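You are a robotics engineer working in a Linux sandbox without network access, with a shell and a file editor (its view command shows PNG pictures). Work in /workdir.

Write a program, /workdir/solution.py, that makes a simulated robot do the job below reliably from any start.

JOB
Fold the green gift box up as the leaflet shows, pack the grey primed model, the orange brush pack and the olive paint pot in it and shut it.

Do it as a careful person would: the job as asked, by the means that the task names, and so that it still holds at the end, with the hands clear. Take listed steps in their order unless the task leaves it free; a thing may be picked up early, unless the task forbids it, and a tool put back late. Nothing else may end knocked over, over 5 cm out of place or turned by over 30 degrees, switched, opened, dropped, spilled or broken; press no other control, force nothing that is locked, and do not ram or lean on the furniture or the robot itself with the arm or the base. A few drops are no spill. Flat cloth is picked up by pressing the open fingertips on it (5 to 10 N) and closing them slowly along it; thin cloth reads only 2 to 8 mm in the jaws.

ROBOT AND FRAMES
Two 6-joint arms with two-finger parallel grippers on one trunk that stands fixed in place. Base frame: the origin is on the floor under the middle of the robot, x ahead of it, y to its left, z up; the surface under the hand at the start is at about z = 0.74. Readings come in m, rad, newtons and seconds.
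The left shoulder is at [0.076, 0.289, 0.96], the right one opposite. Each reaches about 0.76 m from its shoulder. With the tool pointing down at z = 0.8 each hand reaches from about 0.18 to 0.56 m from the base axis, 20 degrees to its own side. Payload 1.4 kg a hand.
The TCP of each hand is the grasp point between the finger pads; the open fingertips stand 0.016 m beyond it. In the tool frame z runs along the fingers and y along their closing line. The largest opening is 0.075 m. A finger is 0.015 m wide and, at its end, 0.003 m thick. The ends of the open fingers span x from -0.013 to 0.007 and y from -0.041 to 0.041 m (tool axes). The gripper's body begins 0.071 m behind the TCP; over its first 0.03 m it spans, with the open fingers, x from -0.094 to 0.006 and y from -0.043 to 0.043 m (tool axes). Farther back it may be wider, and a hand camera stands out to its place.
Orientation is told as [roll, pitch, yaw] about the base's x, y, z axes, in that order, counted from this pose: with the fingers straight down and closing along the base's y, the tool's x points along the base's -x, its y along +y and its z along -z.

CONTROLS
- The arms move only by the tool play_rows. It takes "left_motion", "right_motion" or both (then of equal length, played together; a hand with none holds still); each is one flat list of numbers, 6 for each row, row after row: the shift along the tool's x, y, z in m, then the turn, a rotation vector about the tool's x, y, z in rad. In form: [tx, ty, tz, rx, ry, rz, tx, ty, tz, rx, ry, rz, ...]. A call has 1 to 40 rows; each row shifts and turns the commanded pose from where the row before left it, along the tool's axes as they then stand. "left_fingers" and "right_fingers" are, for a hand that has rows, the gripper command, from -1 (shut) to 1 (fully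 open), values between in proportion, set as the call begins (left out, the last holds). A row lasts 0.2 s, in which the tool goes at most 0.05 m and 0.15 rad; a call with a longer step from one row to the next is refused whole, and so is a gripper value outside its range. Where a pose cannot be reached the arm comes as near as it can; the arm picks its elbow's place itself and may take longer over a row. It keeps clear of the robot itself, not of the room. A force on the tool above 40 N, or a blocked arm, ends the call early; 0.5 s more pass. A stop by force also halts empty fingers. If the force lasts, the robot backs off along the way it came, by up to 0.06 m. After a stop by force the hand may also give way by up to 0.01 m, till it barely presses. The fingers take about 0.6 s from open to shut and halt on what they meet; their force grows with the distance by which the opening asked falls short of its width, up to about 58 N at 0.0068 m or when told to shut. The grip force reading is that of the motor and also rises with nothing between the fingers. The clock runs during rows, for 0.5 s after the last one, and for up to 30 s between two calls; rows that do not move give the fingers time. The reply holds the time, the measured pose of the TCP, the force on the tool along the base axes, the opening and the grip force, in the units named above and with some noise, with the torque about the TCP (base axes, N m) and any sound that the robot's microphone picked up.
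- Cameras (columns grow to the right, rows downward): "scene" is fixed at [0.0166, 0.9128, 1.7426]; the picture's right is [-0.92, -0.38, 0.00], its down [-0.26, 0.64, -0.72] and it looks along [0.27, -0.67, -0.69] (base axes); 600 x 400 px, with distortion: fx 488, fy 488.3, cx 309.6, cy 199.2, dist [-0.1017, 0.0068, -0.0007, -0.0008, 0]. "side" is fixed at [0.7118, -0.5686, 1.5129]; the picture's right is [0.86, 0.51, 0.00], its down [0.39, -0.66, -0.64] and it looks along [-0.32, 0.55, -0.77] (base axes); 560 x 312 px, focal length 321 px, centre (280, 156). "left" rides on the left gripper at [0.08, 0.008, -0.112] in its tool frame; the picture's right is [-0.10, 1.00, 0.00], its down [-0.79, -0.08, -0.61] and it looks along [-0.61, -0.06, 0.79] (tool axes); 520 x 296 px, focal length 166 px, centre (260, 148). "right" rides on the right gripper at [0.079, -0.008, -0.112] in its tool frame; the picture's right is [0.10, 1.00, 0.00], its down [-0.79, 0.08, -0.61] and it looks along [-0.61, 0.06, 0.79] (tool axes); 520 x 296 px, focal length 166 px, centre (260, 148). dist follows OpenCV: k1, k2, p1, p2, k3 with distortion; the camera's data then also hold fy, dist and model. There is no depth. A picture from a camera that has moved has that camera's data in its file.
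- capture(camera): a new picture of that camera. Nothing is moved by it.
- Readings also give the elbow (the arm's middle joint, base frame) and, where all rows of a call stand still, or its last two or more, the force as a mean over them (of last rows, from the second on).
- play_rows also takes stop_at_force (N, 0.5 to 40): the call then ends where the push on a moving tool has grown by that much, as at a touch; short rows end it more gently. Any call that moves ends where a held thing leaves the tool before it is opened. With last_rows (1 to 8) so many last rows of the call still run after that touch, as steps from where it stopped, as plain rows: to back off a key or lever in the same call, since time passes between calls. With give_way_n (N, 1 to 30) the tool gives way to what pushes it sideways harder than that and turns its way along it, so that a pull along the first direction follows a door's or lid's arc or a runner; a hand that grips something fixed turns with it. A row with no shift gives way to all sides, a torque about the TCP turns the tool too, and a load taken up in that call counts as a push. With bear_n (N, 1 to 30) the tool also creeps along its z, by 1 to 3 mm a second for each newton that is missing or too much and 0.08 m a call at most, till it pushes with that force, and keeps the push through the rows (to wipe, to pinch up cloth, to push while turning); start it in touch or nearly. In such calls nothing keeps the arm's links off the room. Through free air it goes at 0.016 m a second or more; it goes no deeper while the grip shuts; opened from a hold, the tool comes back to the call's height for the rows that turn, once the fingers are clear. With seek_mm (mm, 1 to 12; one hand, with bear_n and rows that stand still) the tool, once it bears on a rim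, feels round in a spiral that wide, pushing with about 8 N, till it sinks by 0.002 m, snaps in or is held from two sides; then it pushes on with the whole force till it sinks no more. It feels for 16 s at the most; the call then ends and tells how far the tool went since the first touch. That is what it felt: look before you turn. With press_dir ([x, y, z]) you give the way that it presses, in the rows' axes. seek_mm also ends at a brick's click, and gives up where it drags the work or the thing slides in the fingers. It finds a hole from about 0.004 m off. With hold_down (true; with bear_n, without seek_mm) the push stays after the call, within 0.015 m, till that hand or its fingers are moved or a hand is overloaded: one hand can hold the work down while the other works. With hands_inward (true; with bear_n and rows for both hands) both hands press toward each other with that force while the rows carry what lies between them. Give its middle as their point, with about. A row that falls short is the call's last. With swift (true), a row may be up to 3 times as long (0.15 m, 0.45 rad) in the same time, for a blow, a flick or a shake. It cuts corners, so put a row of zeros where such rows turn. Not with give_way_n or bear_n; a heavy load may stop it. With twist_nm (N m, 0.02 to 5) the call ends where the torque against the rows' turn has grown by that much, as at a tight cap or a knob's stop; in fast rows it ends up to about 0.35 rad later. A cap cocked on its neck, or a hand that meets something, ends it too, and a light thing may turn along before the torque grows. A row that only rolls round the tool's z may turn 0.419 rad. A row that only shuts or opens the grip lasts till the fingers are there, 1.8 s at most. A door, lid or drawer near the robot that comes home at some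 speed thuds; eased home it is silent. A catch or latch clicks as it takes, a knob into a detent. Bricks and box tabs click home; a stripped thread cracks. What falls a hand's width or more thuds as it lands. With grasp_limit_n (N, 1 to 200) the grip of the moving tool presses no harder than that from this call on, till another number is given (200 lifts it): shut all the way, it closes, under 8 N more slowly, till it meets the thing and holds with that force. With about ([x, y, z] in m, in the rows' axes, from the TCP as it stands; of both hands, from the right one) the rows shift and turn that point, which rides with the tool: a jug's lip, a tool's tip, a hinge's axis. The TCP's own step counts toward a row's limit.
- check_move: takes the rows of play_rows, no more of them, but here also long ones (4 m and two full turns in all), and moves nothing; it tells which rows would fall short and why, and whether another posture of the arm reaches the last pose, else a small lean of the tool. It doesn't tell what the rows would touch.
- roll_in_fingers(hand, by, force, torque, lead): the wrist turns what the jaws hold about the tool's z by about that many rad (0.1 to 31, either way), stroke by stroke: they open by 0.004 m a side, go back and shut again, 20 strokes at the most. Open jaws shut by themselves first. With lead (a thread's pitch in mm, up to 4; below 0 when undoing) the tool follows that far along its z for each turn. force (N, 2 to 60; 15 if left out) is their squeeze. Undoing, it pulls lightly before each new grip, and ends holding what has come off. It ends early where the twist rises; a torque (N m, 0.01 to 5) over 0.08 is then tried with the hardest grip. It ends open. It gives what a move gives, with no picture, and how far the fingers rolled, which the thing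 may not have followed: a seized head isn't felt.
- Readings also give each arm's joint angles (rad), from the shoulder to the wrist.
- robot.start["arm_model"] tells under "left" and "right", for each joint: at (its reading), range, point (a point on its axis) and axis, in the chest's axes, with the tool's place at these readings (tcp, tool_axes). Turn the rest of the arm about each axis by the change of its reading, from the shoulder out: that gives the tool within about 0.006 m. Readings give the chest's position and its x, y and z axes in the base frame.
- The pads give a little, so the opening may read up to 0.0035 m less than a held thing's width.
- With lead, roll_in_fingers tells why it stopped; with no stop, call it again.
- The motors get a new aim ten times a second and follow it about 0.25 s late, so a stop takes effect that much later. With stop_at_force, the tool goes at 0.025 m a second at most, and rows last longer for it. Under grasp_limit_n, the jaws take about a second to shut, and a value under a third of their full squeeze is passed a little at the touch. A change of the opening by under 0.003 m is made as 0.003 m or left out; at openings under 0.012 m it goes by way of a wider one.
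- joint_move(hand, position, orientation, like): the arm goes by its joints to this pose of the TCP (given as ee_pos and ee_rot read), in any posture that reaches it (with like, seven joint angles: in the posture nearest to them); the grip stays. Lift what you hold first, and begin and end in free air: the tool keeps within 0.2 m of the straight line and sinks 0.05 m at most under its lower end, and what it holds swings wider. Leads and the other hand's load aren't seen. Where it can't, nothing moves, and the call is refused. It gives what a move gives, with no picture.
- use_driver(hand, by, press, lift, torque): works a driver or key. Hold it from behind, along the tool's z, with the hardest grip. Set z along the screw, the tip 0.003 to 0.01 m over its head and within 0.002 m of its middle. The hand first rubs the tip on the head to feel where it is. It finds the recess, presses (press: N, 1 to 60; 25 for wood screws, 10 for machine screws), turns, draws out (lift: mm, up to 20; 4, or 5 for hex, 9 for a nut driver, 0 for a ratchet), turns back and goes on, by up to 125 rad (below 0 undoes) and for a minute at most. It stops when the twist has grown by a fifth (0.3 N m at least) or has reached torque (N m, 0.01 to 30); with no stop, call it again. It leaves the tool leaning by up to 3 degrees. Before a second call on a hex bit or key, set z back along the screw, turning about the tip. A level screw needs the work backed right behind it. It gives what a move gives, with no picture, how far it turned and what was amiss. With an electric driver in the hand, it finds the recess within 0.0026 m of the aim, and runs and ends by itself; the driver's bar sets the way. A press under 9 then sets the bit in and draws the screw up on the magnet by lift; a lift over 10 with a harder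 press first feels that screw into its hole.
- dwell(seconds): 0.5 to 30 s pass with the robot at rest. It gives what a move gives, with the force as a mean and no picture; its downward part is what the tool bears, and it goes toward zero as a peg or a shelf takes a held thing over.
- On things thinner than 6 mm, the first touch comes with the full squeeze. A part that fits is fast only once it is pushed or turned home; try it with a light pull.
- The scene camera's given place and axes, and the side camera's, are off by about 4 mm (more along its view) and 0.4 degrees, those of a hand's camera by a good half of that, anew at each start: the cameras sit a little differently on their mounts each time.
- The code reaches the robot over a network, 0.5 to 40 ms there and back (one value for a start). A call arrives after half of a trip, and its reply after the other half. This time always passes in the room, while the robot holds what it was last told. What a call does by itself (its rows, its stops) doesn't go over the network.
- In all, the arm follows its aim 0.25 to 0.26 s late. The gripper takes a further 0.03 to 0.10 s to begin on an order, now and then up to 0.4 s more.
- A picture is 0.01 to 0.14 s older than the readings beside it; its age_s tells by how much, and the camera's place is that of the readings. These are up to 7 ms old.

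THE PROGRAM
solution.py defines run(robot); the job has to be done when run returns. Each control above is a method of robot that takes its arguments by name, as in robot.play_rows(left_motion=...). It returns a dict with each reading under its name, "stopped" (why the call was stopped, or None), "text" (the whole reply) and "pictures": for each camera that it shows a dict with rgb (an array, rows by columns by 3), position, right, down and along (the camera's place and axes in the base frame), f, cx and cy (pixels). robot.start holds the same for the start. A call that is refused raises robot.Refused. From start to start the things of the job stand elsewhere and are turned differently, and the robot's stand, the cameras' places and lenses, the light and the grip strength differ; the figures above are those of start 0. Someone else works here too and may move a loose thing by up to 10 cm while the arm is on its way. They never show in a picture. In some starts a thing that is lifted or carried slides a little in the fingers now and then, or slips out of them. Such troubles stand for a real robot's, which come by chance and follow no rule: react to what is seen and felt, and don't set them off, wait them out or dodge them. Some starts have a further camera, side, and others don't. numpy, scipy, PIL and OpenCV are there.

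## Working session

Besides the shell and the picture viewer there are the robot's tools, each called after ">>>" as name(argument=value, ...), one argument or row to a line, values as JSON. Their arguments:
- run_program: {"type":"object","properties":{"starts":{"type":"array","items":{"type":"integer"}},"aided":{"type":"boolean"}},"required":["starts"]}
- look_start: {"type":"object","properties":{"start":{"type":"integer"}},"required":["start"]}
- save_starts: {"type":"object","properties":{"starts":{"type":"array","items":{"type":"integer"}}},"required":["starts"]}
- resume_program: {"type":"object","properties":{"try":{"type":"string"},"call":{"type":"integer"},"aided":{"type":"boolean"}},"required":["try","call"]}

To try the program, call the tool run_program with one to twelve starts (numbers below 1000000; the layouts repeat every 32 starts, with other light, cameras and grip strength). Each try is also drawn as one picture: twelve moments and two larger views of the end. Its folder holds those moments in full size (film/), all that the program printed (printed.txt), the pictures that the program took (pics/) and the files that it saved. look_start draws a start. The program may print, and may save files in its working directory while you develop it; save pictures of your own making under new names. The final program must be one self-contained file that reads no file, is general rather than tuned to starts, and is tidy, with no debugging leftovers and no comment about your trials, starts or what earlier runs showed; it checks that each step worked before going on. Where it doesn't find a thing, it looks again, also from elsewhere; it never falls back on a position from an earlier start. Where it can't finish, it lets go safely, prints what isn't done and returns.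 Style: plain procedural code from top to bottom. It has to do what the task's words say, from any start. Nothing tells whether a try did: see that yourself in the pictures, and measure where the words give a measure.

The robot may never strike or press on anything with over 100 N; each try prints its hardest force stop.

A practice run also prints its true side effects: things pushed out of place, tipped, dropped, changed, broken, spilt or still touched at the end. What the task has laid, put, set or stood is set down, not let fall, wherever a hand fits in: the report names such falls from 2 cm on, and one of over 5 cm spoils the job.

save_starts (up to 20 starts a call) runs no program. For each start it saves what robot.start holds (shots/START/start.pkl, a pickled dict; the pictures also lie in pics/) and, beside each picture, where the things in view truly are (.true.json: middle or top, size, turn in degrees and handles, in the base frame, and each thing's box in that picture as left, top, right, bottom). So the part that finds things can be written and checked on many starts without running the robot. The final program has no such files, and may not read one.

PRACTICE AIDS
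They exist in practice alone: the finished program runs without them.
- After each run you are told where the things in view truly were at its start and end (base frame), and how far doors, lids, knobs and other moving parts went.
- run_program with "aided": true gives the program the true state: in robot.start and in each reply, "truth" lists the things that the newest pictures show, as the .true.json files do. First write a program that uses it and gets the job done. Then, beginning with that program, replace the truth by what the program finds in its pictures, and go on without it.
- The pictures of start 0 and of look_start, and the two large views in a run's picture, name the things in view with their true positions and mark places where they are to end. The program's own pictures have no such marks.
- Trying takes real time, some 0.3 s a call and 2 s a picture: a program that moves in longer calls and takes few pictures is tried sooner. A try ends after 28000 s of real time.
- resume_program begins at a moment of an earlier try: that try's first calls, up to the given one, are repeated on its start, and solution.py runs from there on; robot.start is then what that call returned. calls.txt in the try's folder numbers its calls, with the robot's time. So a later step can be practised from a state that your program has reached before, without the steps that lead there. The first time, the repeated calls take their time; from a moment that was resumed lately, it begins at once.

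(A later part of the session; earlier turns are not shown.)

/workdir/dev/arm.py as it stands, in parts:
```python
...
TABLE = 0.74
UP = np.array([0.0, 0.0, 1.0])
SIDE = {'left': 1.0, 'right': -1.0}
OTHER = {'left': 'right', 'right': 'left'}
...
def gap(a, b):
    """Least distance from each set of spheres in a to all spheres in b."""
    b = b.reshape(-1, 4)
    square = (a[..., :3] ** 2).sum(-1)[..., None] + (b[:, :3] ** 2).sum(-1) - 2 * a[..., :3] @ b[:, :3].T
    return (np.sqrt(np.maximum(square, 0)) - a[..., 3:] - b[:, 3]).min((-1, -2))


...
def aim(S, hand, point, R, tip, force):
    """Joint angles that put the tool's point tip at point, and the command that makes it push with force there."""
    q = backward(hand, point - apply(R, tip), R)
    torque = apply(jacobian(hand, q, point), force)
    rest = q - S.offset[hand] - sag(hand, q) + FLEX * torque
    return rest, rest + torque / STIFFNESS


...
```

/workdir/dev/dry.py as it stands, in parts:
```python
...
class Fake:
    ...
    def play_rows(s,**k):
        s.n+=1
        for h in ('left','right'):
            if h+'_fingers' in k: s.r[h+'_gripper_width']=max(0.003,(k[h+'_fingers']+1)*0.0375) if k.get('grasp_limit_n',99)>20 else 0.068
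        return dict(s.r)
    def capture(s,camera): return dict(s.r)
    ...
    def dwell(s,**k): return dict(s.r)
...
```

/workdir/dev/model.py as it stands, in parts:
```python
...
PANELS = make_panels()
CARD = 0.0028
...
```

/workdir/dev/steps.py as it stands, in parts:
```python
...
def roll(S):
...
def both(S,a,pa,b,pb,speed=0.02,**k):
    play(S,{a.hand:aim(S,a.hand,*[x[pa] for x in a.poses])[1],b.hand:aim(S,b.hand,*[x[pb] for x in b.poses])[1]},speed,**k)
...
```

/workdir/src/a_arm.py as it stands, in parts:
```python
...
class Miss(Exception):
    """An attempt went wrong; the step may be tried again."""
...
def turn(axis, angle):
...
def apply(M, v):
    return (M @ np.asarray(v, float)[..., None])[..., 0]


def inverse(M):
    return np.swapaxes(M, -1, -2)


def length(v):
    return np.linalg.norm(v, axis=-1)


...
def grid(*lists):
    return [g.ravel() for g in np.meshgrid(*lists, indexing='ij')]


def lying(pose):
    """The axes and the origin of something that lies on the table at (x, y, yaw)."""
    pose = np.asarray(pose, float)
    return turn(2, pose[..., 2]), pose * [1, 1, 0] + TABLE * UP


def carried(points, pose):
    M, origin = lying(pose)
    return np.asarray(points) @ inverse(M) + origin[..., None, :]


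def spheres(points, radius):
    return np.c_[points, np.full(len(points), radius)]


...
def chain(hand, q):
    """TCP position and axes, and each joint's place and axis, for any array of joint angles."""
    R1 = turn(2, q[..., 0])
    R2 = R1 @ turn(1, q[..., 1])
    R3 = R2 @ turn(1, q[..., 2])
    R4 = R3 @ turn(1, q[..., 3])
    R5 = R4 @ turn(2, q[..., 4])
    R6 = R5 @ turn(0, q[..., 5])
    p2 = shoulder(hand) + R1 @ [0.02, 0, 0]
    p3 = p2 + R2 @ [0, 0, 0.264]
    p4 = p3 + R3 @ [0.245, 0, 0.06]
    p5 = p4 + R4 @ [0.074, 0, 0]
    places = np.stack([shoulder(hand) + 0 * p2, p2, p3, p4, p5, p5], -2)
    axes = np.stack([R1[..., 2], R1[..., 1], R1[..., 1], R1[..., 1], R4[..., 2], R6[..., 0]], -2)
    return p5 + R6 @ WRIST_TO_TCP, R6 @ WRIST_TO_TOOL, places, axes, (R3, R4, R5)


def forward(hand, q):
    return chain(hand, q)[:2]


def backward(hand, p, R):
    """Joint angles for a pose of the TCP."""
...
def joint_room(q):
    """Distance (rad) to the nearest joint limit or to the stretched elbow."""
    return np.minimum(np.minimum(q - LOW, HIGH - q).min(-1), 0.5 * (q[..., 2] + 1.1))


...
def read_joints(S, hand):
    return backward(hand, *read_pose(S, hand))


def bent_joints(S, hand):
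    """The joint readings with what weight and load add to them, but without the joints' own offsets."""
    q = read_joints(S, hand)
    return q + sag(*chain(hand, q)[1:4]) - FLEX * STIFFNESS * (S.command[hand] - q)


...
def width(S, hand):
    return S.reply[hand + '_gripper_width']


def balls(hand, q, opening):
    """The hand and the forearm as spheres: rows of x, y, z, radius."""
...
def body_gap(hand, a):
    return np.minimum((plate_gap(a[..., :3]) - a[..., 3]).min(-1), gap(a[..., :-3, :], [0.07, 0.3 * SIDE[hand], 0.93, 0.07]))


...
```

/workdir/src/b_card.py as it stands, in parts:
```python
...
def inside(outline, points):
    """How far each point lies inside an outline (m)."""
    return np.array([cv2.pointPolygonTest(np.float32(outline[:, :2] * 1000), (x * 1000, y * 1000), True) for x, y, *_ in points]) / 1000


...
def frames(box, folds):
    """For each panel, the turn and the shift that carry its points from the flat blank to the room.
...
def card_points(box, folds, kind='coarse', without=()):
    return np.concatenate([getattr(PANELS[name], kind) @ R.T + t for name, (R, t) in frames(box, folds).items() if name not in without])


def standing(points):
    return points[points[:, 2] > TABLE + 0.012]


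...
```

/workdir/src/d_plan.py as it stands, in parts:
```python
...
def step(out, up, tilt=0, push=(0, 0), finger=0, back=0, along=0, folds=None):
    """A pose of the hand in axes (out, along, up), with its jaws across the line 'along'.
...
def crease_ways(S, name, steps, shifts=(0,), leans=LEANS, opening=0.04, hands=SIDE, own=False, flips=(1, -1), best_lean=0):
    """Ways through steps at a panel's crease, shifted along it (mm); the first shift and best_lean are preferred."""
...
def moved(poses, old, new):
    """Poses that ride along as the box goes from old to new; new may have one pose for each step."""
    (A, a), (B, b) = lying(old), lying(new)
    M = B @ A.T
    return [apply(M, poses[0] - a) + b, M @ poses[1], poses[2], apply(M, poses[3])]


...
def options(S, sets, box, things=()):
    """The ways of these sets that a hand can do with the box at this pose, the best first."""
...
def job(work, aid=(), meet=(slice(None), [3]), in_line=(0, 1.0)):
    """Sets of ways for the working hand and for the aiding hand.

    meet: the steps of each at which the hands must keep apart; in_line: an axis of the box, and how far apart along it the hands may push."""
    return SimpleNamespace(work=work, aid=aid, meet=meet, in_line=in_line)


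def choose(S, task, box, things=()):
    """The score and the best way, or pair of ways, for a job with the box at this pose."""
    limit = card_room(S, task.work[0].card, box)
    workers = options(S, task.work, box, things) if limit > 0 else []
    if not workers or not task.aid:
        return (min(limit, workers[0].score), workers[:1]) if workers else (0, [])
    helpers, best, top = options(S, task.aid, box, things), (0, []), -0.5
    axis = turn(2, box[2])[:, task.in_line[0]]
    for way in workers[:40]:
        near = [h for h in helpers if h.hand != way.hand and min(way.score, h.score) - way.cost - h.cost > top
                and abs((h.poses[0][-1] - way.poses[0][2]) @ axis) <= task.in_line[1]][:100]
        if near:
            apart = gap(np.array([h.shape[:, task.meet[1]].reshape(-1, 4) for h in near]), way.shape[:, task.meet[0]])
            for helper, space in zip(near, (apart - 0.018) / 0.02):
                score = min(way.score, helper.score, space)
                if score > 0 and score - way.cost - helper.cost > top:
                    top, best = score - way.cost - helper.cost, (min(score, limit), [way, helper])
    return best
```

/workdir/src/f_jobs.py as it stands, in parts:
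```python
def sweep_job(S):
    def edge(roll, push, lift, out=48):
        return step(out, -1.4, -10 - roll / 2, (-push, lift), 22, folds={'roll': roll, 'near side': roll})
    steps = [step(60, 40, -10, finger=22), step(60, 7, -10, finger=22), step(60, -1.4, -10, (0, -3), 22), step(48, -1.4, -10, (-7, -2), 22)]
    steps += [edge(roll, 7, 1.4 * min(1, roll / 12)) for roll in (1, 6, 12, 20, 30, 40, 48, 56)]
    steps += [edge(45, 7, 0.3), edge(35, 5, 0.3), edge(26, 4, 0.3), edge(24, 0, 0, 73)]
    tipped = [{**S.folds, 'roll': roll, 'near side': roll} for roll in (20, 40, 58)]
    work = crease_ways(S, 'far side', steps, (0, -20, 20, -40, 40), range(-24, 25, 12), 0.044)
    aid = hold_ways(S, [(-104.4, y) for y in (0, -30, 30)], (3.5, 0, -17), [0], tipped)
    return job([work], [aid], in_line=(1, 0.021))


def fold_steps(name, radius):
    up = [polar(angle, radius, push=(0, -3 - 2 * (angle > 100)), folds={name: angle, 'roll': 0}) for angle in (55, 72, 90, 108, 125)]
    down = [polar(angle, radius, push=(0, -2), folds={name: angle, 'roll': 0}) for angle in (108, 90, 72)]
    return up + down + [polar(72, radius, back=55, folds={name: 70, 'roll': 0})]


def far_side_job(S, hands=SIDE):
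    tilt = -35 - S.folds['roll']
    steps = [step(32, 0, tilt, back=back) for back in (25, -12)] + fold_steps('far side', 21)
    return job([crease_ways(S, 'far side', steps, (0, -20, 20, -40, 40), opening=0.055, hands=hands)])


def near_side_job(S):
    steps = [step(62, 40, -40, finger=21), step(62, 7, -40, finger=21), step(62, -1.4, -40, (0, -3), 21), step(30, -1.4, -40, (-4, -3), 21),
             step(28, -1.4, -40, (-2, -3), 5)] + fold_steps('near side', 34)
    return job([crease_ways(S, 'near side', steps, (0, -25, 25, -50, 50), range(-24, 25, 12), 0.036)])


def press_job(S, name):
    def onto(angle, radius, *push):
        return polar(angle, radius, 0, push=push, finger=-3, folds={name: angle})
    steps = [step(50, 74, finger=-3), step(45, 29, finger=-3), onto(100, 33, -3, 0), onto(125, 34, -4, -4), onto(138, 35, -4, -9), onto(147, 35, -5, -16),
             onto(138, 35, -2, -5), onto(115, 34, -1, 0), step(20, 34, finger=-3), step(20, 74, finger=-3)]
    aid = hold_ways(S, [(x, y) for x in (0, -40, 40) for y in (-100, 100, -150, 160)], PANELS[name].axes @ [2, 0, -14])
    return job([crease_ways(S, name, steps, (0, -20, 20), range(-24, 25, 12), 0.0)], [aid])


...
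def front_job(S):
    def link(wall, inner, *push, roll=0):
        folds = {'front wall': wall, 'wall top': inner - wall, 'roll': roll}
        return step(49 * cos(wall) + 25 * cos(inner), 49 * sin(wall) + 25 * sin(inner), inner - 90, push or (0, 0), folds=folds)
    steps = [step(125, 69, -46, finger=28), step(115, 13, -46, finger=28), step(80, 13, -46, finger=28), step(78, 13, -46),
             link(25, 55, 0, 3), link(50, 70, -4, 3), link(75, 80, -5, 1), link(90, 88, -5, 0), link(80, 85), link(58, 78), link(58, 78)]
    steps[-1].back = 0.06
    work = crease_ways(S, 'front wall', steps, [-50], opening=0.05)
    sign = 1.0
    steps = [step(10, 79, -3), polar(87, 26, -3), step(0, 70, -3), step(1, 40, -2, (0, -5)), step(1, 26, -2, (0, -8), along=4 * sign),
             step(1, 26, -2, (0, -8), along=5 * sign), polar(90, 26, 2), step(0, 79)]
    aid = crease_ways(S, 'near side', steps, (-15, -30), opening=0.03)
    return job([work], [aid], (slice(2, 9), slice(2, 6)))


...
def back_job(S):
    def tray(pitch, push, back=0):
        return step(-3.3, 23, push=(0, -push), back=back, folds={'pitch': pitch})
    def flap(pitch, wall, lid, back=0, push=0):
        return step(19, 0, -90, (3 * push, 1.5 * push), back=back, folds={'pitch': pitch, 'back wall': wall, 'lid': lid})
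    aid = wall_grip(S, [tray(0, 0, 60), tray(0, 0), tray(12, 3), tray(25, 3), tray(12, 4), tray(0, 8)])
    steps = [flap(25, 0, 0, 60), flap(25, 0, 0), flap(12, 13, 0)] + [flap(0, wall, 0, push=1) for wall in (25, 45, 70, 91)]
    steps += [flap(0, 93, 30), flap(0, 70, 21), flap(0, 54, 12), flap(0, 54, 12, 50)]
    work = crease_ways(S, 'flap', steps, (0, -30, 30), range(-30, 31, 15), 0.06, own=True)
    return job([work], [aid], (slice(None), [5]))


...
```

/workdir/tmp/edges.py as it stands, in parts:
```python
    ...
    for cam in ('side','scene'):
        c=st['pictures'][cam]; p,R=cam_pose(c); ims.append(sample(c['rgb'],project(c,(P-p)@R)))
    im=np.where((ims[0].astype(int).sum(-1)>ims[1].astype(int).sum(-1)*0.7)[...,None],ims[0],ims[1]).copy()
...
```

```bash
cd /workdir; python3 - <<'E'
s=open('src/f_jobs.py').read()
s=s.replace("(3.5, 0, -17), [0], tipped)","(3.5, 0, -17), states=tipped)")
a=s.index('def near_side_job'); b=s.index('def press_job')
s=s[:a]+'''def near_side_job(S):
    work = []
    for tilt in (-40, -34, -28):
        steps = [step(62, 40, tilt, finger=21), step(62, 7, tilt, finger=21), step(62, -1.4, tilt, (0, -3), 21), step(30, -1.4, tilt, (-4, -3), 21),
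                 step(28, -1.4, tilt, (-2, -3), 5)] + fold_steps('near side', 34, 90 + tilt)
        work.append(crease_ways(S, 'near side', steps, (0, -25, 25, -50, 50), opening=0.036))
        work[-1].cost += (tilt + 40) / 30
    return job(work)


'''+s[b:]
s=s.replace("def fold_steps(name, radius):","def fold_steps(name, radius, first):").replace("for angle in (55, 72, 90, 108, 125)]","for angle in (first, 72, 90, 108, 125)]").replace("fold_steps('far side', 21)","fold_steps('far side', 21, 55)")
s=s.replace("crease_ways(S, 'near side', steps, (-15, -30), opening=0.03)","crease_ways(S, 'near side', steps, (-15, -30, 0, 15), opening=0.02)")
s=s.replace("steps += [flap(0, 93, 30), flap(0, 70, 21), flap(0, 54, 12), flap(0, 54, 12, 50)]","steps += [flap(0, 93, 0), flap(0, 70, 0), flap(0, 54, 0), flap(0, 54, 0, 50)]")
open('src/f_jobs.py','w').write(s)
s=open('src/d_plan.py').read()
s=s.replace("(apart - 0.018) / 0.02","(apart - 0.008) / 0.022")
open('src/d_plan.py','w').write(s)
E
export OMP_NUM_THREADS=1 OPENBLAS_NUM_THREADS=1; (python3 tmp/maps.py 0.34 "[0.40,0.42,0.44,0.46,0.48]" sweep near pressF pressN earNF earNB  front roll back shut > tmp/m1.txt 2>&1 &) ; python3 tmp/maps.py 0.2 "[0.36,0.38,0.40,0.42,0.44,0.46]" sweep near earNB front roll back > tmp/m2.txt 2>&1; sleep 100; cat tmp/m2.txt; echo; cat tmp/m1.txt
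```

```text
sweep make 0.1s choose 0.02s   rows y=[-0.04  0.    0.04  0.08  0.12], cols yaw -20..50, blocks x=[0.36, 0.38, 0.4, 0.42, 0.44, 0.46]
    ......0.  |  ...1.12.  |  656.2430  |  7...3646  |  5....645  |  ......42
    ........  |  .....2..  |  332336.0  |  7...7706  |  .....815  |  .....616
    ........  |  .1...21.  |  2.656610  |  3...7726  |  ....58.6  |  .....7.6
    .0...00.  |  .5..021.  |  ..766630  |  ..037854  |  ...16824  |  .....7.4
    ..00.10.  |  .2..135.  |  ..666660  |  ..156884  |  ...36854  |  .....742
near make 0.0s choose 0.04s   rows y=[-0.04  0.    0.04  0.08  0.12], cols yaw -20..50, blocks x=[0.36, 0.38, 0.4, 0.42, 0.44, 0.46]
    ......13  |  .....226  |  74.35888  |  78678888  |  88888888  |  88888888
    .......0  |  ......58  |  62.26888  |  88588888  |  88888888  |  88888888
    .......3  |  .....058  |  53.47888  |  87687888  |  88888888  |  88888888
    .......6  |  .....088  |  73.47878  |  67687888  |  88877888  |  88888888
    ......48  |  .....088  |  73.47878  |  77688888  |  88888888  |  87888888
earNB make 0.1s choose 0.05s   rows y=[-0.04  0.    0.04  0.08  0.12], cols yaw -20..50, blocks x=[0.36, 0.38, 0.4, 0.42, 0.44, 0.46]
    883.....  |  88622...  |  88822222  |  88822222  |  88822222  |  88822222
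    888.....  |  88822...  |  88822222  |  88822222  |  88822222  |  88842222
    8888....  |  88881...  |  8888.222  |  88881222  |  88881222  |  88882222
    7888....  |  888840..  |  88886222  |  88887122  |  88888122  |  88882222
    8888....  |  888880..  |  78888222  |  88888222  |  88888222  |  88887.22
front make 0.0s choose 0.03s   rows y=[-0.04  0.    0.04  0.08  0.12], cols yaw -20..50, blocks x=[0.36, 0.38, 0.4, 0.42, 0.44, 0.46]
    ....1...  |  .0..0...  |  .3..0...  |  65......  |  87......  |  88......
    ........  |  .5......  |  .7......  |  68......  |  88......  |  88......
    ........  |  .6......  |  .71.....  |  684.....  |  875.....  |  877.....
    ..8.....  |  .68.....  |  .78.....  |  677.....  |  877.....  |  778.....
    ..71....  |  .673....  |  .774....  |  6776....  |  7786....  |  7787....
roll make 0.0s choose 0.07s   rows y=[-0.04  0.    0.04  0.08  0.12], cols yaw -20..50, blocks x=[0.36, 0.38, 0.4, 0.42, 0.44, 0.46]
    88878873  |  88878863  |  88878753  |  8888762.  |  888761..  |  78864...
    88888862  |  88887862  |  8888771.  |  888873..  |  88876...  |  6665....
    88888851  |  8888770.  |  887776..  |  77665...  |  5654....  |  332.....
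    788777..  |  666664..  |  55653...  |  2332....  |  110.....  |  ........
    33543...  |  1332....  |  .0......  |  ........  |  ........  |  ........
back make 0.0s choose 0.01s   rows y=[-0.04  0.    0.04  0.08  0.12], cols yaw -20..50, blocks x=[0.36, 0.38, 0.4, 0.42, 0.44, 0.46]
    8888....  |  8888....  |  88882...  |  88884...  |  88888...  |  88888...
    8888....  |  7888....  |  48882...  |  08888...  |  .8888...  |  .8888...
    .888....  |  .8884...  |  .8883...  |  .8888...  |  .8888...  |  .88886..
    ..82....  |  ..88....  |  ..8820..  |  ..8881..  |  ..878...  |  ..8886..
    ..11....  |  ..38....  |  ..582...  |  ..6880..  |  ..6881..  |  ..7886..

sweep make 0.1s choose 0.01s   rows y=[-0.04  0.    0.04  0.08  0.12], cols yaw -20..50, blocks x=[0.4, 0.42, 0.44, 0.46, 0.48]
    ........  |  ......31  |  ......45  |  ......42  |  .......1
    ........  |  .....1.1  |  .....315  |  .....516  |  ......24
    ........  |  .....1.1  |  .....3.6  |  .....5.6  |  .......5
    ........  |  .....1.1  |  ....05.3  |  .....5.4  |  .....3.4
    ........  |  .....1.1  |  ...00613  |  .....542  |  .....5.2
near make 0.0s choose 0.01s   rows y=[-0.04  0.    0.04  0.08  0.12], cols yaw -20..50, blocks x=[0.4, 0.42, 0.44, 0.46, 0.48]
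    ........  |  .......0  |  ......57  |  .....488  |  5...5788
    ........  |  .......0  |  ......57  |  .....488  |  5...5788
    ........  |  .......0  |  ......57  |  .....488  |  5...5788
    ........  |  .......0  |  ......57  |  .....478  |  1...5788
    ........  |  .......0  |  ......57  |  .....488  |  ....5788
pressF make 0.1s choose 0.03s   rows y=[-0.04  0.    0.04  0.08  0.12], cols yaw -20..50, blocks x=[0.4, 0.42, 0.44, 0.46, 0.48]
    83311...  |  22...231  |  1....037  |  ......15  |  .......3
    31.12...  |  1...1331  |  .....267  |  .....028  |  ......14
    11332...  |  ...22531  |  ....1387  |  .....138  |  ......25
    .4652...  |  ..237531  |  ....2787  |  ....1288  |  .....128
    .7852...  |  ..548531  |  ..233887  |  ....2378  |  .....137
pressN make 0.1s choose 0.05s   rows y=[-0.04  0.    0.04  0.08  0.12], cols yaw -20..50, blocks x=[0.4, 0.42, 0.44, 0.46, 0.48]
    ........  |  75357530  |  88888887  |  88888888  |  88888888
    ........  |  75357530  |  88888887  |  88888888  |  88888888
    ........  |  75357530  |  88888887  |  88888888  |  88888888
    ........  |  75357530  |  88888887  |  88888888  |  88888888
    ........  |  75357530  |  88888887  |  88888888  |  88888833
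earNF make 0.1s choose 0.06s   rows y=[-0.04  0.    0.04  0.08  0.12], cols yaw -20..50, blocks x=[0.4, 0.42, 0.44, 0.46, 0.48]
    38852...  |  58888531  |  58888887  |  58888888  |  58888888
    33852...  |  55888531  |  55888887  |  55888888  |  55888888
    34852...  |  55888531  |  55888887  |  55888888  |  55888788
    24552...  |  55588531  |  55588887  |  55588888  |  55578888
    24552...  |  55588531  |  55568887  |  55558888  |  55578885
earNB make 0.0s choose 0.04s   rows y=[-0.04  0.    0.04  0.08  0.12], cols yaw -20..50, blocks x=[0.4, 0.42, 0.44, 0.46, 0.48]
    88822...  |  8882222.  |  88822222  |  88822222  |  88822222
    88822...  |  8882222.  |  88822222  |  88842222  |  88852222
    88852...  |  8888222.  |  88882222  |  88882222  |  88882222
    88852...  |  8888722.  |  88888222  |  88882222  |  88884222
    88852...  |  8888822.  |  88888222  |  88887.22  |  88887..2
front make 0.0s choose 0.02s   rows y=[-0.04  0.    0.04  0.08  0.12], cols yaw -20..50, blocks x=[0.4, 0.42, 0.44, 0.46, 0.48]
    ........  |  1.......  |  85......  |  88......  |  87......
    ........  |  1.......  |  85......  |  88......  |  87......
    ........  |  1.......  |  853.....  |  877.....  |  778.....
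    ........  |  1.......  |  853.....  |  778.....  |  778.....
    ........  |  1.......  |  7532....  |  7787....  |  6788....
roll make 0.1s choose 0.04s   rows y=[-0.04  0.    0.04  0.08  0.12], cols yaw -20..50, blocks x=[0.4, 0.42, 0.44, 0.46, 0.48]
    88841...  |  8888752.  |  888761..  |  78864...  |  7664....
    88841...  |  888873..  |  88876...  |  6665....  |  543.....
    88741...  |  77665...  |  5654....  |  332.....  |  00......
    55641...  |  2332....  |  110.....  |  ........  |  ........
    .0......  |  ........  |  ........  |  ........  |  ........
back make 0.0s choose 0.01s   rows y=[-0.04  0.    0.04  0.08  0.12], cols yaw -20..50, blocks x=[0.4, 0.42, 0.44, 0.46, 0.48]
    88841...  |  88884...  |  88888...  |  88888...  |  88888...
    48841...  |  08887...  |  .8888...  |  .8888...  |  .88885..
    .8841...  |  .8887...  |  .8888...  |  .88886..  |  .88885..
    ..841...  |  ..8871..  |  ..878...  |  ..8886..  |  ..8888..
    ..541...  |  ..6870..  |  ..6881..  |  ..7886..  |  ..7788..
shut make 0.0s choose 0.00s   rows y=[-0.04  0.    0.04  0.08  0.12], cols yaw -20..50, blocks x=[0.4, 0.42, 0.44, 0.46, 0.48]
    .7852...  |  .688864.  |  .6888861  |  .587876.  |  .386875.
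    .1852...  |  .288860.  |  .388886.  |  .458786.  |  .448774.
    ..752...  |  ..68864.  |  ..58884.  |  ..68862.  |  ..77351.
    ..252...  |  ..38864.  |  ...7840.  |  ..1543..  |  ..24....
    ...52...  |  ...662..  |  ...340..  |  ...1....  |  ........
```

```bash
cd /workdir/src
cat > c_eyes.py <<'E'
# ---------------------------------------------------------------- seeing the card

def make_rim():
    """Points along all outlines (panel, place, way outward, whether the edge is cut), and a map of the blank in mm."""
    chart, rows = np.full((520, 320), -1, np.int32), []
    for k, panel in enumerate(PANELS.values()):
        cv2.fillPoly(chart, [np.int32((panel.outline[:, :2] * 1000 + [160, 200]) * 16)], k, shift=4)
    for k, (name, panel) in enumerate(PANELS.items()):
        kin = [other.outline for n, other in PANELS.items() if n == panel.parent or other.parent == name]
        for a, b in zip(panel.outline, np.roll(panel.outline, -1, 0)):
            outward = np.cross(b - a, UP) / length(b - a)
            for share in np.arange(0.003, length(b - a) - 0.002, 0.006) / length(b - a):
                point = a + share * (b - a)
                rows.append((k, point, outward, all(inside(outline, [point + 0.0035 * outward])[0] < 0 for outline in kin)))
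    return SimpleNamespace(**dict(zip(('panel', 'point', 'outward', 'cut'), map(np.array, zip(*rows))))), chart


def carries(hinge, name):
    return name is not None and (name == hinge or carries(hinge, PANELS[name].parent))


RIM, CHART = make_rim()
CARRIES = np.array([[carries(hinge, name) for hinge in HINGES] for name in PANELS])


def place_camera(S, view):
    p, R = forward(view.hand, view.joints + S.offset[view.hand])
    shift, axes = S.mount[view.hand]
    view.position, view.axes = p + R @ shift, R @ axes


def take_view(S, hand):
    """A picture of a hand's camera, with the colour cast taken out, and the camera's place."""
    S.reply = S.robot.capture(camera=hand)
    picture = S.reply['pictures'][hand]
    rgb = cv2.GaussianBlur(np.float32(picture['rgb']), (0, 0), 0.6)
    if hand not in S.white:
        pale = rgb[:150].reshape(-1, 3)
        pale = pale[(pale.min(1) > 0.85 * np.percentile(pale.min(1), 97)) & (pale.max(1) < 253)]
        S.white[hand] = np.median(pale / pale[:, 1:2], 0) if len(pale) else np.ones(3)
    rgb /= np.float32(S.white[hand])
    red, green, blue = cv2.split(rgb)
    dark = np.uint8((rgb.max(-1) < 95) & (green - red < 0.1 * green + 3))
    view = SimpleNamespace(hand=hand, rgb=rgb, f=picture['f'], centre=np.array([picture['cx'], picture['cy']]) - 0.5, joints=bent_joints(S, hand),
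                           excess=green - red, green=(green - np.maximum(red, 0.8 * blue)) / (green + 15),
                           clear=np.float32(1 - cv2.dilate(cv2.erode(dark, np.ones((5, 5))), np.ones((9, 9)))))
    place_camera(S, view)
    return view


def pixels(view, points):
    local = (points - view.position) @ view.axes
    return np.where(local[..., 2:] > 0.02, view.f * local[..., :2] / np.maximum(local[..., 2:], 0.02) + view.centre, -1000)


def rays(view, uv):
    return np.concatenate([(uv - view.centre) / view.f, np.ones(uv.shape[:-1] + (1,))], -1) @ view.axes.T


def sample(image, uv):
    """An image's values at any array of pixel places; 0 outside it."""
    rows = np.float32(uv).reshape(-1, uv.shape[-2], 2)
    values = [cv2.remap(image, part, None, cv2.INTER_LINEAR) for part in np.array_split(rows, len(rows) // 30000 + 1)]
    return np.concatenate(values).reshape(uv.shape[:-1] + image.shape[2:])


def depth_of_card(view, uv, M, t):
    """For each pixel and panel, the depth at which the pixel's ray meets the panel, or infinity."""
    eye, ray = apply(inverse(M), view.position - t)[:, None], rays(view, uv) @ M
    depth = -eye[..., 2] / np.where(np.abs(ray[..., 2]) < 1e-6, 1e-6, ray[..., 2])
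    x, y = np.clip((eye[..., :2] + depth[..., None] * ray[..., :2]) * 1000 + [160.5, 200.5], 0, [319, 519]).astype(int).transpose(2, 0, 1)
    return np.where((CHART[y, x] == np.arange(len(M))[:, None]) & (depth > 0), depth, np.inf).T


def expected_edges(view, placed, among=None):
    """The points of the outlines at which a green face should be seen to end, with their pixels and the way outward in the picture."""
    M, t = map(np.array, zip(*placed.values()))
    k = np.arange(len(RIM.panel)) if among is None else among
    A, points = M[RIM.panel[k]], apply(M[RIM.panel[k]], RIM.point[k]) + t[RIM.panel[k]]
    face = A[..., 2] * np.sign(((view.position - points) * A[..., 2]).sum(-1))[:, None] * CARD / 2
    outward, points = apply(A, RIM.outward[k]), points + face
    uv = pixels(view, points)
    normal = (pixels(view, points + np.cross(face, outward)) - uv) @ [[0, 1], [-1, 0]]
    normal *= (np.sign(((pixels(view, points + 0.001 * outward) - uv) * normal).sum(-1)) / (length(normal) + 1e-9))[:, None]
    brown = ((pixels(view, points - 2 * face) - uv) * normal).sum(-1) * RIM.cut[k]
    here, within, beyond = np.split(depth_of_card(view, np.r_[uv, uv - 3 * normal, uv + 4 * normal], M, t), 3)
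    here[np.arange(len(k)), RIM.panel[k]] = np.inf
    seen = (here.min(1) > (points - view.position) @ view.axes[:, 2] - 0.004) & (within.min(1) < 9) & ((beyond.min(1) > 9) | (brown > 0.7))
    seen &= np.abs(uv - view.centre).max(-1) < 900
    seen &= sample(view.clear, uv[:, None] + normal[:, None] * [[-3], [0], [3]]).min(-1) > 0.9
    return SimpleNamespace(panel=RIM.panel[k][seen], points=points[seen], uv=uv[seen], normal=normal[seen])


def edge_offsets(view, edges, reach):
    """How far outward (pixels) of each expected edge the green really ends; nan where it doesn't."""
    if not len(edges.uv):
        return np.zeros(0)
    s = np.arange(-reach - 3.5, reach + 3.6, 0.5)
    uv = edges.uv[:, None] + edges.normal[:, None] * s[:, None]
    excess, green, k = sample(view.excess, uv), sample(view.green, uv), np.arange(6, len(s) - 6)
    drop = (excess[:, k - 2] - excess[:, k + 2]) / (np.maximum(excess[:, k - 5], 0) + 15)
    slope = excess[:, k - 2] - excess[:, k + 2]
    fits = (green[:, k - 5] > 0.16) & (np.minimum(green[:, k + 2], green[:, k + 5]) < 0.6 * green[:, k - 5]) & (sample(view.clear, uv)[:, k] > 0.9)
    peak = (slope[:, 1:-1] >= slope[:, :-2]) & (slope[:, 1:-1] >= slope[:, 2:]) & (fits & (drop > 0.2))[:, 1:-1]
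    merit = peak * (np.minimum(drop[:, 1:-1], 0.5) + 1 - 0.6 * np.abs(s[k][1:-1]) / reach)
    row, j = np.arange(len(uv)), merit.argmax(1) + 1
    a, b, c = slope[row, j - 1], slope[row, j], slope[row, j + 1]
    return np.where(merit.max(1) > 0, s[k][j] + 0.25 * (c - a) / np.maximum(2 * b - a - c, 1e-3), np.nan)


def agreement(views, box, folds, reach=1.5, among=None):
    """For each panel, how many of its edge points are found where they should be, and how many should be seen."""
    found, due, placed = np.zeros(len(PANELS)), np.zeros(len(PANELS)), frames(box, folds)
    for view in views:
        edges = expected_edges(view, placed, among)
        found += np.bincount(edges.panel, np.nan_to_num(np.exp(-(edge_offsets(view, edges, 1.5 * reach) / reach) ** 2 / 2)), len(PANELS))
        due += np.bincount(edges.panel, minlength=len(PANELS))
    return found, due


def fit_card(views, box, folds, spread, camera_spread, reaches):
    """Fits the box's pose, the creases' angles and small shifts of the cameras to the green edges in the views.

    spread gives how unsure the pose (m, m, rad) and each angle (rad) are, camera_spread a camera's place and turn."""
    count = 3 + len(HINGES)
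    prior = np.r_[spread, np.tile(np.repeat(camera_spread, 3), len(views))] ** -2.0
    x, fit = np.zeros(len(prior)), SimpleNamespace()
    for reach in (*reaches, None):
        fit.box, fit.folds = box + x[:3], {**folds, **{name: folds[name] + np.degrees(a) for name, a in zip(HINGES, x[3:])}}
        fit.views = [SimpleNamespace(**{**vars(view), 'position': view.position + d[:3], 'axes': Rotation.from_rotvec(d[3:]).as_matrix() @ view.axes})
                     for view, d in zip(views, x[count:].reshape(-1, 6))]
        if reach is None:
            fit.found, fit.due = agreement(fit.views, fit.box, fit.folds)
            fit.merit = (1.4 * fit.found - 0.4 * fit.due).sum()
            return fit
        placed, rows, offsets = frames(fit.box, fit.folds), [], []
        pivots = np.array([placed[name][0] @ PANELS[name].crease + placed[name][1] for name in HINGES])
        axes = np.array([-placed[name][0] @ PANELS[name].axes[:, 1] for name in HINGES])
        for k, view in enumerate(fit.views):
            edges = expected_edges(view, placed)
            offset, p = edge_offsets(view, edges, reach), edges.points
            g = ((pixels(view, p[:, None] + 1e-5 * np.eye(3)) - edges.uv[:, None]) * edges.normal[:, None]).sum(-1) / 1e-5
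            J = np.zeros((len(p), len(x)))
            J[:, :3] = np.c_[g[:, :2], np.cross(p - lying(fit.box)[1], g)[:, 2]]
            J[:, 3:count] = (np.cross(axes, p[:, None] - pivots) * g[:, None]).sum(-1) * CARRIES[edges.panel]
            J[:, count + 6 * k:count + 6 * k + 6] = -np.c_[g, np.cross(p - view.position, g)]
            rows.append(J[np.isfinite(offset)])
            offsets.append(offset[np.isfinite(offset)])
        J, offset, change = np.concatenate(rows), np.concatenate(offsets), 0 * x
        for scale in np.geomspace(reach, max(reach / 4, 0.6), 4):
            weight = 1 / (1 + ((offset - J @ change) / scale) ** 2) ** 2 / max(scale, 0.8) ** 2
            fit.information = J.T @ (J * weight[:, None]) + np.diag(prior)
            change = np.linalg.solve(fit.information, J.T @ (weight * offset) - prior * x)
        x = x + change


def search_box(views, folds, middle, spans, spacing):
    """The pose within spans (m, m, rad) of middle at which the card's outline best parts green from not green."""
    origin, rim = np.array([0.0, 0, 0]), np.flatnonzero(RIM.cut)[::3]
    M, t = [np.array(a)[RIM.panel[rim]] for a in zip(*frames(origin, folds).values())]
    points, outward = apply(M, RIM.point[rim]) + t - TABLE * UP, apply(M, RIM.outward[rim])
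    for spans, size in ((spans, spacing), (spacing * np.array([1, 1, 6]), spacing / 3)):
        boxes = middle + np.stack(grid(*[np.arange(-span, span + 1e-6, d) for span, d in zip(spans, (size, size, 6 * size))]), 1)
        reach, score = 0.004 + 0.6 * size, 0
        for view in views:
            a, b = [pixels(view, carried(points + d * outward, boxes)) for d in (-reach, reach)]
            contrast = np.clip(sample(view.green, a) - sample(view.green, b), -0.2, 0.2)
            score = score + ((contrast - 0.03) * sample(view.clear, a) * sample(view.clear, b)).sum(-1)
        middle = boxes[score.argmax()]
    return middle


def fit_folded(S, views, box, folds):
    """Fits the card from a guess, trying other angles for each crease whose panels aren't found where they should be."""
    spread = np.r_[0.02, 0.02, 0.1, np.radians([10 if name in S.creased else 0.7 for name in HINGES])]
    fit = fit_card(views, box, folds, spread, (0.002, 0.005), (12, 8, 5, 3, 2))
    for k, name in enumerate(HINGES):
        if name in S.creased and (fit.found[k + 1] < 0.6 * fit.due[k + 1] or fit.due[k + 1] < 8):
            among, angles = np.flatnonzero(CARRIES[RIM.panel, k]), np.arange(-40, 125, 5.0)
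            scores = [np.dot([1.4, -0.4], np.sum(agreement(fit.views, fit.box, {**fit.folds, name: angle}, 3, among), 1)) for angle in angles]
            if abs(angles[np.argmax(scores)] - fit.folds[name]) > 5 and max(scores) > 4:
                other = fit_card(views, fit.box, {**fit.folds, name: angles[np.argmax(scores)]}, spread, (0.002, 0.005), (6, 4, 3, 2))
                fit = other if other.merit > fit.merit + 4 else fit
    return fit


def sight_blank(S, view, box):
    """Where a camera stands against the flat blank, and how sure that is; None if too little of the blank is in view."""
    box = search_box([view], S.folds, box, (0.05, 0.05, 0.15), 0.0125)
    fit = fit_card([view], box, S.folds, np.full(3 + len(HINGES), 1e-5), (0.03, 0.1), (14, 10, 7, 5, 3, 2, 2))
    if fit.found.sum() < max(40, 0.6 * fit.due.sum()):
        return None
    (M, origin), both = lying(box), np.kron(np.eye(2), turn(2, box[2]))
    doubt = both.T @ np.linalg.inv(fit.information)[-6:, -6:] @ both + np.diag(np.repeat([0.0008, 0.003], 3) ** 2)
    return SimpleNamespace(hand=view.hand, joints=view.joints, position=(fit.views[0].position - origin) @ M, axes=M.T @ fit.views[0].axes,
                           weight=np.linalg.cholesky(np.linalg.inv(doubt)).T, box=box)


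def calibrate(S, rounds):
    """Finds each arm's joint offsets and camera mount, and the blank's pose, from rounds of sightings between which the blank was moved."""
    def mount(hand, x):
        return S.given_mount[hand][0] + x[6:9], Rotation.from_rotvec(x[9:]).as_matrix() @ S.given_mount[hand][1]

    def misfits(x):
        arms, rows = dict(zip(SIDE, x[:24].reshape(2, 12))), []
        for sightings, box in zip(rounds, x[24:].reshape(-1, 3)):
            M, origin = lying(box)
            for seen in sightings:
                (p, R), (shift, axes) = forward(seen.hand, seen.joints + arms[seen.hand][:6]), mount(seen.hand, arms[seen.hand])
                error = np.r_[(p + R @ shift - origin) @ M - seen.position, Rotation.from_matrix(M.T @ R @ axes @ seen.axes.T).as_rotvec()]
                rows.append(seen.weight @ error)
        return np.r_[np.ravel(rows), x[:24] / np.tile([0.035] * 6 + [0.002] * 3 + [0.004] * 3, 2)]

    x = least_squares(misfits, np.r_[np.zeros(24), np.ravel([sightings[0].box for sightings in rounds])], loss='soft_l1', x_scale=0.01).x
    for hand, arm in zip(SIDE, x[:24].reshape(2, 12)):
        S.offset[hand], S.mount[hand] = arm[:6], mount(hand, arm)
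    S.box = x[-3:]


E
cat > e_move.py <<'E'
# ---------------------------------------------------------------- moving

def rows_through(starts, goals, speed):
    """Rows that lead the commands of one or both arms through lists of joint angles; speed is in m a row."""
    rows, now = {hand: [] for hand in goals}, dict(starts)
    for k, pace in enumerate(np.broadcast_to(speed, max(len(g) for g in goals.values()))):
        ends, count = {hand: g[min(k, len(g) - 1)] for hand, g in goals.items()}, 1
        for hand, end in ends.items():
            p, R = forward(hand, np.linspace(now[hand], end, 9))
            count = max(count, 8 * length(np.diff(p, axis=0)).max() / pace, 8 * Rotation.from_matrix(inverse(R[:-1]) @ R[1:]).magnitude().max() / 0.14)
        for hand, end in ends.items():
            p, R = forward(hand, np.linspace(now[hand], end, int(np.ceil(count)) + 1))
            rows[hand] += np.c_[apply(inverse(R[:-1]), np.diff(p, axis=0)), Rotation.from_matrix(inverse(R[:-1]) @ R[1:]).as_rotvec()].tolist()
            now[hand] = end
    return rows


def play(S, goals, speed=0.02, still=0, jaws=None, **options):
    """Moves one or both arms through lists of joint angles, with the jaws set to this opening as they begin."""
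    rows = {hand: r + [[0.0] * 6] * still for hand, r in rows_through(S.command, goals, speed).items()}
    for hand in goals:
        S.command[hand] = goals[hand][-1]
        if jaws is not None:
            options[hand + '_fingers'] = float(np.clip(jaws / 0.0375 - 1, -1, 1))
    for k in range(0, len(rows[hand]), 40):
        S.reply = S.robot.play_rows(**{h + '_motion': sum(r[k:k + 40], []) for h, r in rows.items()}, **options)
        S.sounds += str(S.reply.get('heard', ''))
        trouble = S.reply['stopped'] or next((f'{key}: {value}' for key, value in S.reply.items() if 'out of reach' in key), None)
        if trouble:
            S.adrift.update(goals)
            raise Miss(trouble)


def wait(S, seconds):
    S.reply = S.robot.dwell(seconds=seconds)


def arm_now(S, hand):
    return balls(hand, np.array([S.command[hand], read_joints(S, hand)]), width(S, hand)).reshape(-1, 4)


def route(S, hand, goal, jaws=None, load=None, **options):
    """Moves a hand through free air to these joint angles, round the card, the things and the other arm; load is a held thing's radius."""
    things = np.concatenate([spheres(standing(card_points(S.box, S.folds)), 0.004), arm_now(S, OTHER[hand]) + [0, 0, 0, 0.012], S.walls, *item_spheres(S)])
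    start, opening, random = S.command[hand], max(width(S, hand), jaws or 0), np.random.default_rng(0)

    def cost(vias):
        knots = np.r_[[start], vias, [goal]]
        path = np.concatenate([np.linspace(a, b, int(np.abs(b - a).max() / 0.06) + 2) for a, b in zip(knots, knots[1:])])
        b, tcp = balls(hand, path, opening), forward(hand, path)[0]
        room = np.min([gap(b, things), body_gap(hand, b) + 0.01, (b[..., 2] - b[..., 3]).min(-1) - TABLE - 0.01], 0)
        if load:
            room = np.minimum(room, np.minimum(gap(spheres(tcp, load)[:, None], things), tcp[:, 2] - TABLE - 0.03))
        need = np.min([0.03 + 0 * room, room[0] + 0.2 * length(tcp - tcp[0]), room[-1] + 0.2 * length(tcp - tcp[-1])], 0)
        lack = np.maximum(need - room, 0)
        return (lack ** 2).sum() * 4000 + length(np.diff(knots, axis=0)).sum() + 100 * np.maximum(0.04 - joint_room(vias), 0).sum(), lack.max()

    def shifted(q, back, rise):
        p, R = forward(hand, q)
        other = backward(hand, p - back * R[:, 2] + max(TABLE + rise - p[2], 0) * UP, R)
        return other if joint_room(other) > 0.04 else q

    ends = [(0, 0), (0.04, 0), (0, 0.12), (0.08, 0.2)]
    best = min([np.array([shifted(start, *a), shifted(goal, *b)]) for a in ends for b in ends], key=lambda vias: cost(vias)[0])
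    least = cost(best)
    for k in range(300):
        if least[1] < 0.004:
            break
        trial = best + random.normal(0, 0.35 * 0.994 ** k, (2, 6)) * (random.random((2, 6)) < 0.4)
        outcome = cost(trial)
        if outcome[0] < least[0]:
            best, least = trial, outcome
    play(S, {hand: [*best, goal]}, 0.025 if load else 0.045, jaws=jaws, **options)


def home(hand):
    return backward(hand, np.array([0.27, 0.42 * SIDE[hand], 1.0]), turn(1, -0.25) @ DOWNWARD)


def camera_joints(S, hand, eye, target, heading):
    """Joint angles that put a hand's camera at eye, with target in the clear part of its picture; heading is where the picture's foot points."""
    ahead = (target - np.asarray(eye)) / length(target - np.asarray(eye))[..., None]
    across = np.cross(ahead, -turn(2, heading)[..., 0])
    across /= length(across)[..., None]
    R = np.stack([np.cross(across, ahead), across, ahead], -1) @ turn(1, 0.3)
    return backward(hand, eye - R @ S.mount[hand][0], R) - S.offset[hand]


def view_from(S, hand, eyes, target, headings=(0,)):
    """Moves a hand's camera to the first of these places, with the first of these headings, that is free; False if none is."""
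    k, heading = grid(np.arange(len(eyes)), np.radians(headings))
    q = camera_joints(S, hand, np.array(eyes)[k], target, heading)
    b = balls(hand, q, 0.0)
    things = np.concatenate([spheres(standing(card_points(S.box, S.folds)), 0.004), arm_now(S, OTHER[hand]), S.walls, *item_spheres(S)])
    free = (joint_room(q) > 0.08) & (body_gap(hand, b) > 0.025) & (gap(b, things) > 0.035) & ((b[..., 2] - b[..., 3]).min(-1) > TABLE + 0.04)
    if free.any():
        route(S, hand, q[free.argmax()], 0.0, still=2, grasp_limit_n=200)
    return free.any()


def follow(S, way, first, last=None, speed=0.02, fix=0, **options):
    """Plays a way's steps from first to last, where the box now stands; fix is how often the joints' friction is then made up for."""
    rest, command = joints_of(S, way, first, last)
    play(S, {way.hand: command}, speed, **options)
    for _ in range(fix):
        play(S, {way.hand: [S.command[way.hand] + 0.7 * (rest[-1] - read_joints(S, way.hand))]}, speed)


def joints_of(S, way, first, last=None):
    return aim(S, way.hand, *[a[first:(first if last is None else last) + 1] for a in moved(way.poses, way.box, S.box)])


def together(S, *parts, speed=0.015, **options):
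    """Plays steps (way, first, last) of both hands at once."""
    play(S, {way.hand: joints_of(S, way, first, last)[1] for way, first, last in parts}, speed, **options)


E
cat > /workdir/tmp/survey_poses.py <<'E'
exec(''.join(open(f'/workdir/src/{n}.py').read() for n in ('a_arm','b_card','c_eyes','d_plan','e_move')))
np.set_printoptions(precision=2,suppress=True,linewidth=200)
S=SimpleNamespace(offset={h:np.zeros(6) for h in SIDE},mount={h:(np.array([0.08,0.008*SIDE[h],-0.112]),None) for h in SIDE})
def t(hand,eye,target,heading):
    q=camera_joints(S,hand,np.array(eye),np.array(target+(TABLE,)),np.radians(heading)); b=balls(hand,q,0)
    print(hand,eye,target,heading,'q',q,'room %.2f body %.3f low %.3f xmax %.2f'%(joint_room(q),body_gap(hand,b),(b[:,2]-b[:,3]).min()-TABLE,(b[:,0]+b[:,3]).max()),'tcp',forward(hand,q)[0])
for h in SIDE:
    s=SIDE[h]
    if h=='right': continue
    for eye,tg,hd in (((0.25,0.25,1.10),(0.43,0.2),0),((0.25,0.25,1.10),(0.43,0.1),-30),((0.22,0.2,1.10),(0.42,0.05),-30),((0.22,0.2,1.05),(0.42,0.05),-30),((0.28,0.3,1.08),(0.42,0.05),-60),((0.35,0.3,1.08),(0.42,0.1),-80),((0.36,0.1,1.08),(0.42,0.1),-80),((0.36,0.15,1.08),(0.42,0.25),70),((0.25,0.2,1.12),(0.6,0.2),0),((0.22,0.15,1.08),(0.32,0.15),0),((0.2,0.2,1.15),(0.42,0.1),-20)): t(h,eye,tg,hd)
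print(len(RIM.panel),RIM.cut.sum())
E
python3 /workdir/tmp/survey_poses.py
```

```text
left (0.25, 0.25, 1.1) (0.43, 0.2) 0 q [-0.16  0.09  0.06  1.24 -0.11 -0.18] room 0.29 body 0.168 low 0.244 xmax 0.47 tcp [0.35 0.23 1.  ]
left (0.25, 0.25, 1.1) (0.43, 0.1) -30 q [-0.35  0.04  0.06  1.22 -0.15  0.14] room 0.32 body 0.164 low 0.255 xmax 0.44 tcp [0.33 0.18 1.01]
left (0.22, 0.2, 1.1) (0.42, 0.05) -30 q [-0.55 -0.    0.1   1.17 -0.07 -0.05] room 0.37 body 0.160 low 0.258 xmax 0.40 tcp [0.31 0.13 1.02]
left (0.22, 0.2, 1.05) (0.42, 0.05) -30 q [-0.54 -0.06  0.33  0.92 -0.08 -0.05] room 0.62 body 0.126 low 0.216 xmax 0.39 tcp [0.31 0.13 0.98]
left (0.28, 0.3, 1.08) (0.42, 0.05) -60 q [-0.31 -0.07  0.21  1.14 -0.27  0.69] room 0.40 body 0.166 low 0.248 xmax 0.42 tcp [0.33 0.19 1.01]
left (0.35, 0.3, 1.08) (0.42, 0.1) -80 q [-0.35  0.09  0.1   1.16 -0.16  1.04] room 0.37 body 0.226 low 0.231 xmax 0.45 tcp [0.37 0.2  0.99]
left (0.36, 0.1, 1.08) (0.42, 0.1) -80 q [-0.82  0.85 -0.75  1.61  0.29  0.53] room -0.08 body 0.220 low 0.192 xmax 0.45 tcp [0.38 0.06 0.95]
left (0.36, 0.15, 1.08) (0.42, 0.25) 70 q [-0.1   0.27 -0.02  1.25  0.01 -1.33] room 0.29 body 0.245 low 0.211 xmax 0.51 tcp [0.4  0.22 0.97]
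left (0.25, 0.2, 1.12) (0.6, 0.2) 0 q [-0.37  0.02 -0.04  1.18  0.16 -0.34] room 0.36 body 0.194 low 0.294 xmax 0.43 tcp [0.37 0.19 1.05]
left (0.22, 0.15, 1.08) (0.32, 0.15) 0 q [-0.51  0.21  0.08  1.3  -0.01 -0.51] room 0.24 body 0.150 low 0.207 xmax 0.44 tcp [0.3  0.14 0.97]
left (0.2, 0.2, 1.15) (0.42, 0.1) -20 q [-0.53  0.01 -0.09  1.42 -0.   -0.19] room 0.12 body 0.191 low 0.300 xmax 0.39 tcp [0.29 0.15 1.06]
902 310
```

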